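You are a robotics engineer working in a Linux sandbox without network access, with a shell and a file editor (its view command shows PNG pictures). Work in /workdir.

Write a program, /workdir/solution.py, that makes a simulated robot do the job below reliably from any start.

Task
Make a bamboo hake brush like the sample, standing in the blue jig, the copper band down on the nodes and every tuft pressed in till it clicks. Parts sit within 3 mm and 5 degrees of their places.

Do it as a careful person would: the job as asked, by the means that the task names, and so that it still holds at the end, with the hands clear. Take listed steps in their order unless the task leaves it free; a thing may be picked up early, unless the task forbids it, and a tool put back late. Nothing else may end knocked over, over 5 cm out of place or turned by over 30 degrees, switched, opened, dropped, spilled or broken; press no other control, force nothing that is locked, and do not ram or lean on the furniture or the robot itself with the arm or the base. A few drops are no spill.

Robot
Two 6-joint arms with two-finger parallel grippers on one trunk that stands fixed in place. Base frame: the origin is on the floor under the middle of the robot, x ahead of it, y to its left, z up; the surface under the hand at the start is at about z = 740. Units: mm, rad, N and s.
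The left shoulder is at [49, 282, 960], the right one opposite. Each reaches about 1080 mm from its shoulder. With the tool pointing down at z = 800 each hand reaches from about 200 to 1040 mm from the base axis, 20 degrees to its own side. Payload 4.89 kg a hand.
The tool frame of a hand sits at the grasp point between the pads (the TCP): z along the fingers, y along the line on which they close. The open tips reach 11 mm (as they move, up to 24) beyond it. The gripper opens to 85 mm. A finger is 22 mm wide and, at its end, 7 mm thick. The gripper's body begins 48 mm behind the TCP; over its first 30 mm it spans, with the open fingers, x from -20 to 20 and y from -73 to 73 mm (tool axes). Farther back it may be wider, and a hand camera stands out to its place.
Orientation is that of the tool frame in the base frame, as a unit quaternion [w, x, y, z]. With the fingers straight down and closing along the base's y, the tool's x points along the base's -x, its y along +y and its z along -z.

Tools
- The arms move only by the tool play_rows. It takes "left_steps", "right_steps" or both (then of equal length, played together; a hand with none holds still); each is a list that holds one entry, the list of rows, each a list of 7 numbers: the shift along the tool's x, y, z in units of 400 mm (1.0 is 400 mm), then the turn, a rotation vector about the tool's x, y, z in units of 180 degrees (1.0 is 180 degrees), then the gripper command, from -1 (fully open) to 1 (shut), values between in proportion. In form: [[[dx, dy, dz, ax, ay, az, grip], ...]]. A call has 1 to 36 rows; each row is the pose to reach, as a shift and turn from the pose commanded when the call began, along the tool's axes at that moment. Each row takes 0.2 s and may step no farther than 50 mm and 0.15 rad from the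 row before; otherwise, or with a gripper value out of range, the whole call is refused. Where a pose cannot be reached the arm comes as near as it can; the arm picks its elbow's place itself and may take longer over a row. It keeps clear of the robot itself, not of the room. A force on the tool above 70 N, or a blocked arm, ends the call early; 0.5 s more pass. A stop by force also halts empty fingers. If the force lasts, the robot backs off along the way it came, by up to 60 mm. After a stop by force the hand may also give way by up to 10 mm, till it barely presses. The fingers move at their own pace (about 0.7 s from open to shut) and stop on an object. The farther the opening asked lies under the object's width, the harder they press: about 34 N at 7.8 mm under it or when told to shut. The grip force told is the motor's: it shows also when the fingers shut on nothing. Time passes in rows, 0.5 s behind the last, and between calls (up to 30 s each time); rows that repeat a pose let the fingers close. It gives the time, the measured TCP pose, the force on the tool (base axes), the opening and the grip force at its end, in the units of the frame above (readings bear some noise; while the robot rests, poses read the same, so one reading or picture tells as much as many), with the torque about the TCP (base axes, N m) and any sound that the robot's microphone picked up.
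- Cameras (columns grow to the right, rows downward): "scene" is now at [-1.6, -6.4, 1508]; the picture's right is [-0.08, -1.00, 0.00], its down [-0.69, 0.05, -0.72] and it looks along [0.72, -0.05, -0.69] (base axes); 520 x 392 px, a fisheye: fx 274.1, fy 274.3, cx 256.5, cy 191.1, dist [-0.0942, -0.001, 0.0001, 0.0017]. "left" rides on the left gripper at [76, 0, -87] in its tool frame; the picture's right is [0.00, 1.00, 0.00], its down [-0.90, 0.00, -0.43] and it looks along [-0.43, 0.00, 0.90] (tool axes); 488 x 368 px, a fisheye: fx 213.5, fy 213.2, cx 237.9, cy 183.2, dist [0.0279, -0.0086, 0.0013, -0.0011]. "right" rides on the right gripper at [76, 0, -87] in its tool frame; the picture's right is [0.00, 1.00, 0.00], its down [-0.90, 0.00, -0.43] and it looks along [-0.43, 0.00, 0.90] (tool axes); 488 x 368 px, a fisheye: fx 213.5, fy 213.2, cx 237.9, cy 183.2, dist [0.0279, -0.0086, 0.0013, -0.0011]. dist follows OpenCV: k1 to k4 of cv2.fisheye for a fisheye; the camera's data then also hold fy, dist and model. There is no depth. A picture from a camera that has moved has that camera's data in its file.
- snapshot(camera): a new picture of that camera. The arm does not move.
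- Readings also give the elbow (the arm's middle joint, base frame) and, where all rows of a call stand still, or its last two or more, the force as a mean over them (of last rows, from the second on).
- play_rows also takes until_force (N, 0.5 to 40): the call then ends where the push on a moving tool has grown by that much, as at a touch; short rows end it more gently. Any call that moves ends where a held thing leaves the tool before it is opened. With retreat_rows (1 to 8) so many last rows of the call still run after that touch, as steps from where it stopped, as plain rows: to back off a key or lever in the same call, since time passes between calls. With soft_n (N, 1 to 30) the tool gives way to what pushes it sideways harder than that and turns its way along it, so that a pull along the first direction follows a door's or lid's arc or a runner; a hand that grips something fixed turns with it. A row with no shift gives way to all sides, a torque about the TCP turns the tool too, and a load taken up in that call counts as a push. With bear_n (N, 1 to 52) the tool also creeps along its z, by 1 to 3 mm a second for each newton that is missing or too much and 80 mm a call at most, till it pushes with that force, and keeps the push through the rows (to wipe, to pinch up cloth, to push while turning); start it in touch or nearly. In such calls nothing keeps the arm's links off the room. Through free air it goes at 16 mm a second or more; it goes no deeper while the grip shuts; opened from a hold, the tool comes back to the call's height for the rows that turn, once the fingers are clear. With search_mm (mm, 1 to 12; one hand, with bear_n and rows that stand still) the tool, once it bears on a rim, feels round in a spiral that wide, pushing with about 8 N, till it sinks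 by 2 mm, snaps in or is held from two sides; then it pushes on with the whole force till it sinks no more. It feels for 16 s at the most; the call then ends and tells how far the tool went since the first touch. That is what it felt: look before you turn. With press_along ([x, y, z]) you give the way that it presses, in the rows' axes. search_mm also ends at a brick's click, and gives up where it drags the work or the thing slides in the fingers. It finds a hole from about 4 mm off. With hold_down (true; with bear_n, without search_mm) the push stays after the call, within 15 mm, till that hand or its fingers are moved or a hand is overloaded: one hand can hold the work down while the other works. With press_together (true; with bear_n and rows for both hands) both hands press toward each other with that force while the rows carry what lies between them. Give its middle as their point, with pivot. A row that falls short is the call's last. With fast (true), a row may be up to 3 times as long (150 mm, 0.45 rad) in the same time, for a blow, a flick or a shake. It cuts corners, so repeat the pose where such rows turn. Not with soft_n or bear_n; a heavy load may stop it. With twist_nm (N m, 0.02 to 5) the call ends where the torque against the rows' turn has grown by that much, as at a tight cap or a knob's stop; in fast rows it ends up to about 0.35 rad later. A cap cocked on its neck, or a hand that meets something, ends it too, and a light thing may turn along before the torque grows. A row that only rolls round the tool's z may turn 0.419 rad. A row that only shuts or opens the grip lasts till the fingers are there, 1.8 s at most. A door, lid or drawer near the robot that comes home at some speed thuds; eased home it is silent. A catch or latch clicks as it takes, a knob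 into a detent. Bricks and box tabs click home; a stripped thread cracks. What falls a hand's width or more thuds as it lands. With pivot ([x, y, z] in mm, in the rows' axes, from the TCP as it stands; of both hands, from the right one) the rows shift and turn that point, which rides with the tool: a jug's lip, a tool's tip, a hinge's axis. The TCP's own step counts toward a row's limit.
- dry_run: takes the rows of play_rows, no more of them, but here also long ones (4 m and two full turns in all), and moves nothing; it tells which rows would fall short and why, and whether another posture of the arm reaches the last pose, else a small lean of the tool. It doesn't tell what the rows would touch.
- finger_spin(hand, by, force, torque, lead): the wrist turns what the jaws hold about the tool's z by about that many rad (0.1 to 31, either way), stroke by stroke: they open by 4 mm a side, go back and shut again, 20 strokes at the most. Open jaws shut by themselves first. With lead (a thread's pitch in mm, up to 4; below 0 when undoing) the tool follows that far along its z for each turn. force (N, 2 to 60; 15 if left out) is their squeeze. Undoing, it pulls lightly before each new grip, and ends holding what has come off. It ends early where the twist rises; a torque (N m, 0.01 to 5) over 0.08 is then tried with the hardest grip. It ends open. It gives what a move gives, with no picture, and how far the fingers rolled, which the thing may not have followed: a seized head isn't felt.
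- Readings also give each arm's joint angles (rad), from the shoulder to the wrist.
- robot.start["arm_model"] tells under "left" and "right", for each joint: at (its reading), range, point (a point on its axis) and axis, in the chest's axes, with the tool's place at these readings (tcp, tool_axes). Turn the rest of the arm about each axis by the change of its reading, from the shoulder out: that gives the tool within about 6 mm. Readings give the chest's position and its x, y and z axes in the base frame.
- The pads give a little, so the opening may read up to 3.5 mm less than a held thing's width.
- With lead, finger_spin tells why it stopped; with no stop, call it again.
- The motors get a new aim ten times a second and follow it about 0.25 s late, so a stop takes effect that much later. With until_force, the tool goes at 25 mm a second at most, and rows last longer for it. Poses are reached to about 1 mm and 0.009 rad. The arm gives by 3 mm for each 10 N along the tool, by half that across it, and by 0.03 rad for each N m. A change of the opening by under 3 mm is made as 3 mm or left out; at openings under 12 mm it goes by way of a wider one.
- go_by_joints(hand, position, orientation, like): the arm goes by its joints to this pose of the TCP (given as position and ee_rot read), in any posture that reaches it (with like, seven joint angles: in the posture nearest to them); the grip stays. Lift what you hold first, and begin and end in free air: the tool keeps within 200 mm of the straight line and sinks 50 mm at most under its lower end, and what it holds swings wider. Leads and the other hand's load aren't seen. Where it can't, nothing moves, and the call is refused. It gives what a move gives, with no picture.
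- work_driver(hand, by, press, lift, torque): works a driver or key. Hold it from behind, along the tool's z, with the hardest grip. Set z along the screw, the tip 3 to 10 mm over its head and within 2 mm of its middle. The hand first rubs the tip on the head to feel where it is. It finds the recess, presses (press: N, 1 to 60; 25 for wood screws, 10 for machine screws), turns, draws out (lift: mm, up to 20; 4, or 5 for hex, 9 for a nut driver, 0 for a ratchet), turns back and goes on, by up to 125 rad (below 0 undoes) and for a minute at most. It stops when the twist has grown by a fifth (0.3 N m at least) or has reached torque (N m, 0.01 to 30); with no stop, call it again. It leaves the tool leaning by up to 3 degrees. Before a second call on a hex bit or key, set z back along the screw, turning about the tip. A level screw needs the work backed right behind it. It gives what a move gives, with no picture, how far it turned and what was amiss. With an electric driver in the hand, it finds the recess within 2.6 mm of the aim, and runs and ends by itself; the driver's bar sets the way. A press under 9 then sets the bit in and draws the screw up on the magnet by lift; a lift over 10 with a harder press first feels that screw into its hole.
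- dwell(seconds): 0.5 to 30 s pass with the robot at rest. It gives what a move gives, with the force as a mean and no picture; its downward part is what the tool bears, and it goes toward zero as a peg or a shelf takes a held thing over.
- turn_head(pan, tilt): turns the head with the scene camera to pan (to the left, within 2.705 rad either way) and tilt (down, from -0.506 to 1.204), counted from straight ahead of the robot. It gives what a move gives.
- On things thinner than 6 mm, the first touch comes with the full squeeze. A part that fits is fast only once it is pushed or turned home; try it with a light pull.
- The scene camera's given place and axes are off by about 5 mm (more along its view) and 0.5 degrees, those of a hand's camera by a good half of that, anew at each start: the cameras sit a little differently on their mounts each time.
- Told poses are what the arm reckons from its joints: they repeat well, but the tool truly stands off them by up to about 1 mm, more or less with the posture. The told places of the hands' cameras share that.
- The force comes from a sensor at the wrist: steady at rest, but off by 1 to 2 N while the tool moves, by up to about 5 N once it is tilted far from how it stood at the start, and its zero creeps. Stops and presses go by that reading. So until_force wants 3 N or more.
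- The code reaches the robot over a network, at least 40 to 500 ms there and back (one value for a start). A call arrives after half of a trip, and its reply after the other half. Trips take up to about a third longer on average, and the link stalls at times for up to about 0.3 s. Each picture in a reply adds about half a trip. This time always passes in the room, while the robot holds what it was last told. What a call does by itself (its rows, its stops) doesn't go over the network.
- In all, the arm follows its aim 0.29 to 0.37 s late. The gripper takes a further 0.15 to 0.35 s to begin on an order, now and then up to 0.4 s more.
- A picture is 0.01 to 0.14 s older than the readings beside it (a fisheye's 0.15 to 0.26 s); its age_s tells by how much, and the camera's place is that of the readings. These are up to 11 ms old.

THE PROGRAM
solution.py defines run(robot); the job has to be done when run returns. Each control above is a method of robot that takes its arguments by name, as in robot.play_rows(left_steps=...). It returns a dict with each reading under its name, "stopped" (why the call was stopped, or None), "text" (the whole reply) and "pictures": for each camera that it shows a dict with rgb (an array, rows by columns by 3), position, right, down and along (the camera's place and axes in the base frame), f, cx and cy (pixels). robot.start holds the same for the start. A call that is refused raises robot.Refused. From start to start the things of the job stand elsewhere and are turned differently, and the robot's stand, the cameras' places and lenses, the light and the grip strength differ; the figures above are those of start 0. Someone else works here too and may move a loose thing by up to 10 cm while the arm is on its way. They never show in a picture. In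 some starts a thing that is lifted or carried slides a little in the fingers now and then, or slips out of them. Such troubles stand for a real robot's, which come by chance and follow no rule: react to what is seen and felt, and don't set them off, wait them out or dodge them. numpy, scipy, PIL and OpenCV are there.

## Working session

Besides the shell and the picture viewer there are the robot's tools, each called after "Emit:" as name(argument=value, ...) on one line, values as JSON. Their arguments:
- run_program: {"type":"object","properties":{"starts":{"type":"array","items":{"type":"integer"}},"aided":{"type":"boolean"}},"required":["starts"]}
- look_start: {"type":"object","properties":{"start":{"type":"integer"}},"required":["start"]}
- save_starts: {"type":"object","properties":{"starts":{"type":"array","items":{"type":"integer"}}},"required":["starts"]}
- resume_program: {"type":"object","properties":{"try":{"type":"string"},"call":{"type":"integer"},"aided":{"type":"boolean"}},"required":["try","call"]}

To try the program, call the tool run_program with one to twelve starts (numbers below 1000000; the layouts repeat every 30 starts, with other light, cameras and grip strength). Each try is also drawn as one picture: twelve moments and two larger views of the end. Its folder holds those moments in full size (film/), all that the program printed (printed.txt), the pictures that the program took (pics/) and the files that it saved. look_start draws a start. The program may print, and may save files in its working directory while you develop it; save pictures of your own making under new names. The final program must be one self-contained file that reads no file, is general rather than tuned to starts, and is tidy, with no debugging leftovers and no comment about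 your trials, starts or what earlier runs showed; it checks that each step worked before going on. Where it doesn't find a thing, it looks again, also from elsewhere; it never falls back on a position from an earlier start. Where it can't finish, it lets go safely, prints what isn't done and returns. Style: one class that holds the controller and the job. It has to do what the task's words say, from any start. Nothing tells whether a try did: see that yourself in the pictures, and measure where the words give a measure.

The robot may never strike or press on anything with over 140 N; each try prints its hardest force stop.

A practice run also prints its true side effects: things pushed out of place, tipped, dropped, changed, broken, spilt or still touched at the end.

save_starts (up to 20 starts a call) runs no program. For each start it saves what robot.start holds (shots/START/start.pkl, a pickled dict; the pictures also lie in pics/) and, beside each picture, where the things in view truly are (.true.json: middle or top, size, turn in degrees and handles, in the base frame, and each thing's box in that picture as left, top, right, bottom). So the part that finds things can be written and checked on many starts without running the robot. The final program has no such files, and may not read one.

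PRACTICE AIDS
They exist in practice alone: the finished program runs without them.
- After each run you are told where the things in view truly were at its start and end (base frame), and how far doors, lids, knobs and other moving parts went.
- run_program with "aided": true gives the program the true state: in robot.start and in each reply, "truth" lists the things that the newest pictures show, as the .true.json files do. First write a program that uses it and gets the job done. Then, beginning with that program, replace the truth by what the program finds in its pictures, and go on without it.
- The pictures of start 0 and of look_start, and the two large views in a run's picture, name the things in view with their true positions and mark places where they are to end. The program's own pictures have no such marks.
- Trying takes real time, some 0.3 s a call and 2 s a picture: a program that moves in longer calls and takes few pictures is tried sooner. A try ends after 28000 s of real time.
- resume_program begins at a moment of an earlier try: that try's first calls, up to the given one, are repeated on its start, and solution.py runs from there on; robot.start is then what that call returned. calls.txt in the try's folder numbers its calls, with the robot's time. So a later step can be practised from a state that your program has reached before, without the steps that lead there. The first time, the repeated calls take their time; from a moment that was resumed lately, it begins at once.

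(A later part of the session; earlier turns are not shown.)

```bash
cd /workdir; ls; wc -l src/*; cat mk.sh; cat dev/opt.sh; cat dev/wrap.py
```

```text
__pycache__
dev
mk.sh
pics
rel.py
runs
shots
solution.py
src
start0
summ.py
v
  217 src/a_head.py
  120 src/b_model.py
  157 src/c_motion.py
  389 src/d_vision.py
  134 src/e_plan.py
  380 src/f_job.py
 1397 total
#!/bin/sh
cd /workdir
if [ "$1" = final ]; then cat src/*.py > solution.py; else cat src/*.py dev/wrap.py > solution.py; fi
python3 -m py_compile solution.py && wc -l solution.py
#!/bin/sh
# usage: dev/opt.sh 'SLIDE = 1; OVERRIDE = True'
cd /workdir; ./mk.sh; sed -i "s/^LIMIT = 760.*/&; $1/" solution.py; grep -n "^LIMIT" solution.py


# ======== practice-only logging wrapper ========
import pickle, time, traceback
np.set_printoptions(suppress=True, precision=2, linewidth=220)
LIMIT = 760; SLIDE = 0; OVERRIDE = False; DROP = {}
NAMES = {'bar': 'butt bar', 'pipe': 'bamboo pipe', 'band': 'copper band', 'tuft': 'hair tuft'}
_log = open('log.txt', 'w'); _print = print
def print(*a, **k):
    _print(*a, file=_log, flush=True)
    if str(a[0]).startswith(('Trouble', 'Not ', 'The ', 'ABORT')): _print(str(a[0])[:110])
def _d(p): return '%s z%s y%.1f' % (np.round(p[:3, 3], 2), np.round(p[:3, 2], 3), np.rad2deg(np.arctan2(p[1, 1], p[0, 1])))
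class Proxy:
    def __init__(s, r, m): s.r, s.m, s.start, s.Refused, s.n = r, m, r.start, r.Refused, 0
    def play_rows(s, **k):
        s.n += 1; r = s.r.play_rows(**k); s.m.truth = r.get('truth'); h = s.m.hand
        s.m.calls.append((s.n, h, {q: v for q, v in r.items() if q not in ('pictures',)}, k))
        m = s.m
        if r['time'] > LIMIT: raise SystemExit
        if m.held and m.truth:
            c = [t for t in m.truth if NAMES[m.held.kind] in t['name']]; T = frame(r[h + '_position'], Rotation.from_quat(np.roll(r[h + '_ee_rot'], -1)).as_rotvec())
            t = min(c, key=lambda t: norm(t['centre'] - apply(T, m.held.pose[:3, 3]))) if c else None
            if t:
                now = apply(inv(T), np.array(t['centre'])); was = getattr(m.held, 'true', now); m.held.true = now
                if norm(now - was) > 1.6: m.say('    !!SLID', m.held.kind, now - was, 'tilt', t['tilt'], 'w', r[h + '_grip_width'], r[h + '_grip_force'], 'touch' * ('until_force' in k))
        extra = [l for l in r['text'].split('\n') if l.startswith('heard')]
        if extra: s.m.say('   ', extra)
        return r
    def snapshot(s, **k):
        s.n += 1; r = s.r.snapshot(**k); s.m.truth = r.get('truth'); return r
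class Dev(BrushMaker):
    def __init__(s, robot):
        s.rng = np.random.default_rng(int(abs(robot.start['left_position'][0]) * 10)); s.truth = None; s.calls = []; s.views = []; s.events = []; s.t0 = time.time(); s.tag = ''
        BrushMaker.__init__(s, Proxy(robot, s))
    def say(s, *a): print('%6.1f #%d' % (s.reading['time'], s.robot.n), *a, flush=True)
    def true(s, kind, pose):
        c = [t for t in (s.truth or []) if NAMES.get(kind, 'jig') in t['name']]
        if not c: return ''
        p = (s.board[s.hand] @ pose)[:3, 3]; t = min(c, key=lambda t: norm(t['centre'] - p))
        return ' | est-true %s yaw %s tilt %s' % (np.round(p - t['centre'], 1), t.get('yaw'), t.get('tilt'))
    def look(s):
        v = BrushMaker.look(s); v.id = len(s.views); h = s.hand
        s.views.append(dict(id=v.id, call=s.robot.n, hand=h, shot=v.lens, reading={q: w for q, w in s.reading.items() if q not in ('pictures', 'arm_model')}, truth=s.truth,
                            held=s.held and dict(vars(s.held)), loose=[(t.kind, t.pose) for t in s.loose], built=[(t.kind, t.pose) for t in s.built], by=traceback.extract_stack()[-2].name, board=s.board[h], mount=s.mount[h]))
        return v
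    def calibrate(s):
        r = BrushMaker.calibrate(s); h = s.hand
        s.say('calibrated', h, 'mount', s.mount[h][:3, 3], turn_of(s.mount[h]) / DEG, 'board', s.board[h][:3, 3], turn_of(s.board[h])[2] / DEG, s.true('jig', JIG)); return r
    def take_stock(s, views, hints=()):
        t = time.process_time(); r = BrushMaker.take_stock(s, views, hints); s.say('stock', r, 'views', [v.id for v in views], 'cpu %.1f' % (time.process_time() - t))
        for q in s.loose: print('        ', q.kind, _d(q.pose), s.true(q.kind, q.pose))
        return r
    def choose(s, *a):
        t = time.process_time(); th, tr = BrushMaker.choose(s, *a); g = th.pose @ tr.grasp; e = tr.goal @ tr.grasp
        s.say('CHOOSE', th.kind, _d(th.pose), tr.hand, 'head %.0f pitch %.0f open %.1f' % (heading_of(g) / DEG, np.arcsin(g[2, 0]) / DEG, tr.opening), 'final' if tr.final else 'to %s head %.0f pitch %.0f' % (_d(tr.goal), heading_of(e) / DEG, np.arcsin(e[2, 0]) / DEG), 'cpu %.1f' % (time.process_time() - t)); return th, tr
    def measure(s, th, views):
        p = th.pose
        try: BrushMaker.measure(s, th, views)
        finally: s.events.append(('measure', th.kind, p, th.pose, [v.id for v in views])); s.say('  measure', [v.id for v in views], 'moved', th.pose[:3, 3] - p[:3, 3], _d(th.pose), s.true(th.kind, th.pose))
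    def set_opening(s, o):
        th = getattr(s, 'picking', None)
        if o == 0 and th and s.rng.random() < SLIDE:
            deep = min(PARTS[th.kind].depth, 2 * s.half_height(th.kind, th.pose) - 1.5)
            dz = s.rng.uniform(1, min(18, deep - 4)); sw = s.rng.uniform(-11, 11) * DEG; a = s.aim()
            pad = apply(a, (TIP - 10) * UP); g = frame(pad + dz * UP) @ frame(turn=sw * a[:3, 1]) @ frame(-pad) @ a
            s.play(s.path((g, 5), (g, 5))); s.fake = inv(s.tool()) @ th.pose; s.say('  test slide %.1f %.1f' % (dz, sw / DEG))
        BrushMaker.set_opening(s, o)
    def pick(s, th, tr):
        s.picking = th; s.fake = None
        try: r = BrushMaker.pick(s, th, tr)
        finally: s.picking = None
        if r and s.fake is not None:
            s.fake[1, 3] = s.held.pose[1, 3]; s.held.fake = s.fake
        if r and s.truth:
            T = s.told(s.hand); s.held.true = apply(inv(T), np.array(min([t for t in s.truth if NAMES[th.kind] in t['name']], key=lambda t: norm(t['centre'] - apply(T, s.held.pose[:3, 3])))['centre']))
        s.say('  picked', r, 'w', s.width(), s.reading[s.hand + '_grip_force'], s.true(th.kind, s.tool() @ s.held.pose) if r else ''); return r
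    def check_held(s, v):
        p = s.held.pose; r = BrushMaker.check_held(s, v); q = s.held.pose; s.events.append(('held', s.held.kind, p, q, v.id))
        s.say('  held', v.id, 'px', s.slide, 'shift', q[:3, 3] - p[:3, 3], 'turn', turn_of(q @ inv(p)) / DEG, 'w', s.width(), s.true(s.held.kind, r))
        f = getattr(s.held, 'fake', None)
        if f is not None:
            e = -PARTS[s.held.kind].half[2] * UP; s.say('  test error foot', apply(q, e) - apply(f, e), 'swing', turn_of(q @ inv(f)) / DEG); s.held.fake = None
            if OVERRIDE: s.held.pose = f; r = s.tool() @ f
        return r
    def remeasure(s, th, v):
        p = th.pose; r = BrushMaker.remeasure(s, th, v); s.events.append(('remeasure', th.kind, p, th.pose, v.id)); e = PARTS[th.kind].half[2] * UP
        s.say('  remeasure', v.id, th.kind, 'share %.2f' % r, 'top', apply(th.pose, e), 'moved', apply(th.pose, e) - apply(p, e), s.true(th.kind, th.pose)); return r
    def insert(s, home):
        s.home = home
        try: return BrushMaker.insert(s, home)
        finally: s.home = None
    def play(s, poses, openings=None, touch=None):
        r = BrushMaker.play(s, poses, openings, touch); home = getattr(s, 'home', None)
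        if touch and (s.held or touch > 10): s.say('    touch', touch, r, 'tool', s.tool()[:3, 3] - (home[:3, 3] if home is not None else 0), 'F', s.force(), s.held and s.true(s.held.kind, s.tool() @ s.held.pose))
        return r
    def let_go(s):
        r = BrushMaker.let_go(s); s.say('  let go', _d(r.pose), s.true(r.kind, r.pose), 'real %.0f' % (time.time() - s.t0)); return r
def run(robot):
    m = Dev(robot)
    try: m.run()
    except SystemExit: print('ABORTED')
    except Exception: traceback.print_exc(file=__import__('sys').stdout)
    m.say('end, real %.0f' % (time.time() - m.t0))
    pickle.dump(dict(views=m.views, events=m.events, calls=m.calls, board=m.board, mount=m.mount), open('log.pkl', 'wb'))
```

```bash
cd /workdir; cat src/a_head.py src/b_model.py
```

```text
"""Makes a bamboo hake brush in the jig: butt bar, five pipes, copper band, five tufts.

Lengths are in mm. Poses are 4 x 4 matrices in the board's frame: its origin lies on the parts
board under the middle of the jig, y runs along the jig's pocket and z points up. Things are
modelled as boxes and rods; the same models serve to find them in the hand cameras' pictures
and to keep the hands clear of them.
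"""
import re
from collections import namedtuple
from itertools import chain, islice, pairwise, product
from types import SimpleNamespace

import cv2
import numpy as np
from numpy.linalg import inv, norm
from scipy.ndimage import map_coordinates
from scipy.spatial.transform import Rotation

DEG = np.pi / 180
UP = np.array([0.0, 0.0, 1.0])

Solid = namedtuple('Solid', 'round face pose half')
Part = namedtuple('Part', 'count half solids width depth')
Joint = namedtuple('Joint', 'entry leeway play hover aside tries')
Transfer = namedtuple('Transfer', 'hand grasp opening goal final')


def frame(shift=(0, 0, 0), turn=(0, 0, 0)):
    pose = np.eye(4)
    pose[:3, :3] = cv2.Rodrigues(np.array(turn, float))[0]
    pose[:3, 3] = shift
    return pose


def turn_of(pose):
    return Rotation.from_matrix(pose[:3, :3]).as_rotvec()


def apply(pose, points):
    return points @ pose[:3, :3].T + pose[:3, 3]


def nudged(pose, shift=(0, 0, 0), turn=(0, 0, 0)):
    """The pose shifted, and turned about its own origin, along the outer axes."""
    result = frame(turn=turn) @ pose
    result[:3, 3] = pose[:3, 3] + shift
    return result


def placed(pose, position):
    return nudged(pose, position - pose[:3, 3])


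def distance(one, other):
    return norm(one[:3, 3] - other[:3, 3])


def angle_between(one, other):
    return norm(turn_of(one @ inv(other)))


def wrapped(angle):
    return (angle + np.pi) % (2 * np.pi) - np.pi


def turn_between(one, other):
    """The least rotation vector that takes one direction to the other."""
    axis = np.cross(one, other)
    return axis / max(norm(axis), 1e-9) * np.arctan2(norm(axis), np.dot(one, other))


def downward(heading, pitch=0.0):
    """The tool pointing down, turned about the vertical and leant about its closing line."""
    return frame(turn=heading * UP) @ frame(turn=(0, np.pi + pitch, 0))


def heading_of(tool):
    return np.arctan2(-tool[0, 1], tool[1, 1])


def box(face, centre, half):
    return Solid(False, face, frame(centre), np.array(half, float))


def rod(face, radius, low, high, y=0):
    half = np.array([radius, radius, (high - low) / 2])
    return Solid(True, face, frame((0, y, (low + high) / 2)), half)


def moved(solids, pose):
    return [solid._replace(pose=pose @ solid.pose) for solid in solids]


def widened(solids, margin):
    return [solid._replace(half=solid.half + margin) for solid in solids]


def parts_among(solids):
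    return [solid for solid in solids if solid.face not in SUPPORT_FACES]


def thing_at(kind, pose):
    return SimpleNamespace(kind=kind, pose=pose)


SIDES = {'left': 1, 'right': -1}
SEARCH_CENTRE = (680, 0, 749)
PARKING = (430, 470, 1060)
LOOKOUTS = {'left': ((80, 160, 90), (-150, 260, 0)),
            'right': ((80, -160, -90), (-150, -220, 0), (-130, -430, 0))}
CAMERA = np.array([76.0, 0.0, -87.0])
TIP, SHUT_TIP = 24.5, 24.2
# How wide a gap the open fingers leave on each side of a part, and how clear they keep of others.
FITS = ((8, 4), (5, 2.5), (3.5, 1))
# Where to try a part in its seat, in steps of its play along and across the fingers' pads.
PROBES = ((0, 0), (1, 0), (-1, 0), (0, 1), (0, -1), (0, 0), (2, 0), (-2, 0), (1, 1), (-1, -1),
          (0, 0), (1, -1), (-1, 1), (3, 0), (-3, 0))
ACROSS = np.arange(-2.5, 2.6, 0.25)
CORNERS = np.array(list(product((-1, 1), repeat=3)))

# For each part: how many, half its size, its solids, its width in the fingers and how deep it is
# gripped.
ROW = 16.6 * np.arange(-2, 3)
NODE = 11.0
PARTS = {
    'bar': Part(1, np.array([12, 46, 14]),
                [box('walnut', (0, 0, 0), (12, 46, 14))]
                + [rod('hole', 7, 13, 14.05, y) for y in ROW],
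                24.0, 12),
    'pipe': Part(5, np.array([6.5, 6.5, 60]),
                 [rod('bamboo', 6.5, -60, 60), rod('bamboo', 7.8, NODE - 1, NODE + 1),
                  rod('hole', 4.5, 50, 60.05)],
                 12.8, 30),
    'band': Part(1, np.array([11.5, 45, 7.5]),
                 [box('copper', (x, 0, 0), (2.25, 45, 7.5)) for x in (-9.25, 9.25)]
                 + [box('copper', (0, y, 0), (11.5, 2.25, 7.5)) for y in (-42.75, 42.75)],
                 22.8, 13),
    'tuft': Part(5, np.array([6.8, 6.8, 24.5]),
                 [rod('peg', 3.3, -24.5, -15.5), rod('red', 6, -15.5, -1.5),
                  rod('hair', 6.2, -1.5, 4.5), rod('hair', 7.2, 4.5, 21.5),
                  rod('hair', 6, 21.5, 24.4), rod('tip', 6, 24.4, 24.5)],
                 13.5, 24),
    'jig': Part(0, np.array([40, 75, 13]), [box('iron', (0, 0, 0), (40, 75, 13))], 0, 0),
}
# For each joint: how far the part goes in, how near to home it must be felt to stop, its play,
# how high over and how far beside the mouth it waits, and how often it is tried after one look.
JOINTS = {'bar': Joint(12, 3, 0.9, 18, 0, 1), 'pipe': Joint(24, 8, 1.4, 22, 14, 5),
          'band': Joint(49, 5, 1.8, 20, 0, 1), 'tuft': Joint(9, 5.5, 1.5, 22, 5, 5)}
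JIG = frame((0, 0, 13))
SEATS = ([('bar', frame((0, 0, 28)))] + [('pipe', frame((0, y, 78))) for y in ROW]
         + [('band', frame((0, 0, 96.5)))] + [('tuft', frame((0, -y, 153.5))) for y in ROW])
SEAT_HEADINGS = {'bar': (-90, 90), 'pipe': (-90,), 'band': (-90, 90), 'tuft': (90,)}
BRUSH = [solid for kind, pose in SEATS for solid in moved(PARTS[kind].solids, pose)]

# The parts board with its two racks and the sample's stand, and the y of the wall beside it.
BOARD = [box('table', (0, 0, -19), (900, 1200, 10)), box('wood', (0, 0, -4.5), (170, 450, 4.5)),
         box('wood', (-40, 244, 14), (20, 121, 14)), box('wood', (-40, -244, 8), (20, 121, 8)),
         box('wood', (120, -305, 13), (25, 65, 13))]
WALL = -720
STRAYS = box('wood', (0, 0, 0), (900, 1200, 45))
SAMPLE = moved(BRUSH, frame((120, -305, -10)))
# How a part can rest: its turn from upright in degrees, over how many degrees of heading it
# looks different, and the heights of the surfaces on which it may rest like that.
LOW, ANY = (-9, 0), (-9, 0, 16, 26, 28)
SUPPORT_FACES = ('table', 'wood', 'iron')
STANCES = {
    'bar': [((0, 0, 0), 180, ANY), ((90, 0, 0), 360, LOW), ((0, 90, 0), 360, ANY), ((0, 180, 0), 180, ANY)],
    'pipe': [((0, 0, 0), 1, LOW), ((90, 0, 0), 180, ANY)],
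    'band': [((0, 0, 0), 180, ANY), ((90, 0, 0), 180, LOW), ((0, 90, 0), 180, ANY)],
    'tuft': [((0, 0, 0), 1, ANY), ((90, 0, 0), 360, ANY), ((0, 180, 0), 1, LOW)],
    'jig': [((0, 0, 0), 180, (0,))],
}
RACK_SLOTS = ([('pipe', frame((-40, 148 + 48 * k, 64))) for k in range(5)]
              + [('tuft', frame((-40, -148 - 48 * k, 31.5))) for k in range(5)])

# Clusters of colour in log(R/G), log(G/B) and log brightness, less those of the board's wood:
# the mean, the spreads and the three correlations.
COLOURS = [
    ('wood', (0.00, 0.00, -0.02), (0.025, 0.044, 0.190), (0.39, -0.35, -0.22)),
    ('table', (-0.19, -0.20, 0.01), (0.021, 0.033, 0.158), (0.03, -0.06, -0.18)),
    ('iron', (-0.29, -0.39, -0.56), (0.040, 0.049, 0.270), (0.58, -0.12, -0.25)),
    ('walnut', (0.20, 0.19, -1.30), (0.051, 0.113, 0.244), (0.65, -0.57, -0.68)),
    ('walnut', (0.12, -0.02, -0.78), (0.061, 0.071, 0.200), (0.56, -0.23, -0.57)),
    ('copper', (0.61, 0.93, -1.01), (0.083, 0.262, 0.310), (0.88, -0.73, -0.69)),
    ('copper', (0.43, 0.39, -0.63), (0.072, 0.121, 0.249), (0.82, -0.35, -0.51)),
    ('bamboo', (0.09, 0.46, -0.60), (0.038, 0.113, 0.243), (0.66, -0.60, -0.61)),
    ('red', (0.82, -0.07, -0.80), (0.104, 0.082, 0.224), (-0.23, -0.20, -0.50)),
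    ('hair', (-0.07, -0.11, -0.14), (0.037, 0.058, 0.307), (0.61, -0.64, -0.72)),
    ('tip', (-0.09, -0.14, 0.05), (0.022, 0.035, 0.190), (0.75, -0.60, -0.65)),
    ('hand', (-0.07, -0.10, -1.57), (0.039, 0.067, 0.315), (0.45, -0.19, -0.31)),
]
PLAIN_FACES = tuple(cluster[0] for cluster in COLOURS)
# The share of a part's pixels that must have its colours; blur takes much of a tuft's pale hair.
LEAST_SHARE = {'bar': 0.5, 'pipe': 0.55, 'band': 0.5, 'tuft': 0.4, 'jig': 0.6}
KEY_COLOURS = {'bar': 'walnut', 'pipe': 'bamboo', 'band': 'copper', 'tuft': 'red', 'jig': 'iron'}


class BrushMaker:
    """The controller and the job. A step that goes wrong raises RuntimeError."""

    def __init__(self, robot):
        self.robot = robot
        self.reading = robot.start
        self.hand = 'right'
        self.board = {hand: frame(SEARCH_CENTRE) for hand in SIDES}
        self.mount = {hand: np.eye(4) for hand in SIDES}
        self.aims = {hand: self.told(hand) for hand in SIDES}
        self.openings = {hand: 85.0 for hand in SIDES}
        self.wood = {}
        self.skins = {}
        self.unexplored = [box('wood', (0, 0, 0), (900, 1200, 180))]
        self.jig = thing_at('jig', JIG)
        self.built = []
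        self.loose = []
        self.held = None
        self.clicks = 0

    # ---- What stands where ----

    @staticmethod
    def solids_of(things):
        return [s for thing in things for s in moved(PARTS[thing.kind].solids, thing.pose)]

    def fixtures(self, without=None):
        things = [thing for thing in [self.jig, *self.built] if thing is not without]
        return BOARD + SAMPLE + self.solids_of(things)

    def others(self, thing=None):
        return self.solids_of([other for other in self.loose if other is not thing])

    @staticmethod
    def gripper(opening):
        """The hand's solids in the tool frame; the first four are the fingers."""
        tip = np.interp(opening, (24, 45, 60, 85), (TIP, 22, 19.2, 11.2))
        links = ((11, 7.5, tip - 8, tip), (11, 13, tip - 30, tip - 8),
                 (14, 22, tip - 44, tip - 30), (20, 34, -55, tip - 42))
        solids = [box('hand', (0, side * (opening + thick) / 2, (back + front) / 2),
                      (wide, thick / 2, (front - back) / 2))
                  for wide, thick, back, front in links for side in (-1, 1)]
        return solids + [box('hand', (0, 0, -63), (20, 73, 15)),
                         box('hand', (0, 0, -91), (32, 73, 13)),
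                         box('hand', (69, 0, -103), (31, 20, 21)),
                         box('hand', (-44, 0, -102), (14, 21, 19)),
                         rod('hand', 45, -290, -101)]

    @staticmethod
    def skin(solids, spacing):
        """Points all over the surface of the solids."""
        clouds = []
        for solid in solids:
            ticks = [np.linspace(-1, 1, int(2 * half / spacing) + 2) for half in solid.half]
            grid = np.stack(np.meshgrid(*ticks), -1).reshape(-1, 3)
            grid = grid[abs(grid).max(1) == 1]
            if solid.round:
                grid[:, :2] /= np.maximum(norm(grid[:, :2], axis=1), 1)[:, None]
            clouds.append(apply(solid.pose, grid * solid.half))
        return np.vstack(clouds)

    @staticmethod
    def height_map(solids, margin):
        """The solids, widened by the margin, seen from above at 1 mm a cell."""
        ring = np.array([(np.cos(a), np.sin(a), z)
                         for a in np.arange(16) * np.pi / 8 for z in (-1, 1)])
        shapes = []
        for solid in solids:
            points = apply(solid.pose, (ring if solid.round else CORNERS) * solid.half)
            outline = (points[:, None, :2] + margin * ring[::2, :2]).reshape(-1, 2) + (500, 800)
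            shapes.append((points[:, 2].max(), cv2.convexHull(np.int32(np.round(outline)))))
        heights = np.full((1601, 1001), -9, np.float32)
        for top, outline in sorted(shapes, key=lambda shape: shape[0]):
            cv2.fillConvexPoly(heights, outline, float(top))
        return heights

    @staticmethod
    def height_at(heights, points):
        cells = np.clip(np.round(points[..., :2] + (500, 800)), 0, (1000, 1600)).astype(int)
        return heights[cells[..., 1], cells[..., 0]]

    def supports(self, solids):
        return self.height_map([solid for solid in solids if solid.face in SUPPORT_FACES], 0)

    def rests(self, kind, pose, heights):
        """Whether the part, so placed, sits in a hole made for it or lies on a surface."""
        if any(name == kind and distance(pose, place) < 5 for name, place in RACK_SLOTS + SEATS):
            return True
        core = apply(pose, self.skin([box(kind, (0, 0, 0), PARTS[kind].half - 4.5)], 10))
        return abs(pose[2, 3] - self.half_height(kind, pose) - self.height_at(heights, core).max()) < 2

    def clearance(self, heights, points):
        return (points[:, 2] - self.height_at(heights, points)).min()

    def posture(self, hand, tool):
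        """Whether the arm reaches the pose, the way it then points, and points on its wrist."""
        board = self.board[hand]
        pose = board @ tool
        side = SIDES[hand]
        shoulder = np.array(self.reading['chest position']) + (60, 420 * side, 0)
        wrist = pose[:3, 3] - 242 * pose[:3, 2]
        x, y, _ = wrist - shoulder
        pan = np.arctan2(y, x) + side * np.arcsin(134 / max(np.hypot(x, y), 135))
        ahead = np.array([np.cos(pan), np.sin(pan), 0])
        across = np.cross(UP, ahead)
        link = np.cross(pose[:3, 2], across)
        joint = wrist - 100 * link / max(norm(link), 1e-6)
        reach = np.hypot((joint - shoulder) @ ahead, joint[2] - shoulder[2])
        spine = np.vstack([np.linspace(wrist, joint, 3),
                           np.linspace(joint, joint + 170 * side * across, 5)])
        points = apply(inv(board), (spine[:, None] + 50 * CORNERS[::2]).reshape(-1, 3))
        fits = (250 < reach < 795 and norm(link) > 0.45 and points[:, 1].min() > WALL
                and abs(wrapped(heading_of(pose) - pan)) < 145 * DEG)
        return fits, pan - turn_of(board)[2], points

    @staticmethod
    def levelled(kind, pose):
        """The nearest pose in which the part would rest on a flat surface."""
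        if kind in ('pipe', 'tuft'):
            axis = pose[:3, 2]
            if abs(axis[2]) < 0.7:
                flat = np.cross(UP, axis)
                pose = nudged(pose, turn=np.arctan2(flat @ pose[:3, 1], flat @ pose[:3, 0]) * axis)
        index = abs(pose[2, :3]).argmax()
        return nudged(pose, turn=turn_between(pose[:3, index] * np.sign(pose[2, index]), UP))

    @staticmethod
    def half_height(kind, pose):
        return abs(pose[2, :3]) @ PARTS[kind].half

    @staticmethod
    def flips_needed(kind, pose):
        """Quarter turns about the closing line that the part needs to be upright."""
        upward = abs(pose[2, 2]) if kind == 'band' else pose[2, 2]
        if upward > 0.7:
            return 0
        if kind in ('pipe', 'tuft'):
            return 1 if upward > -0.7 else 2
        return 1 if abs(pose[2, 1]) > 0.7 else 2
```

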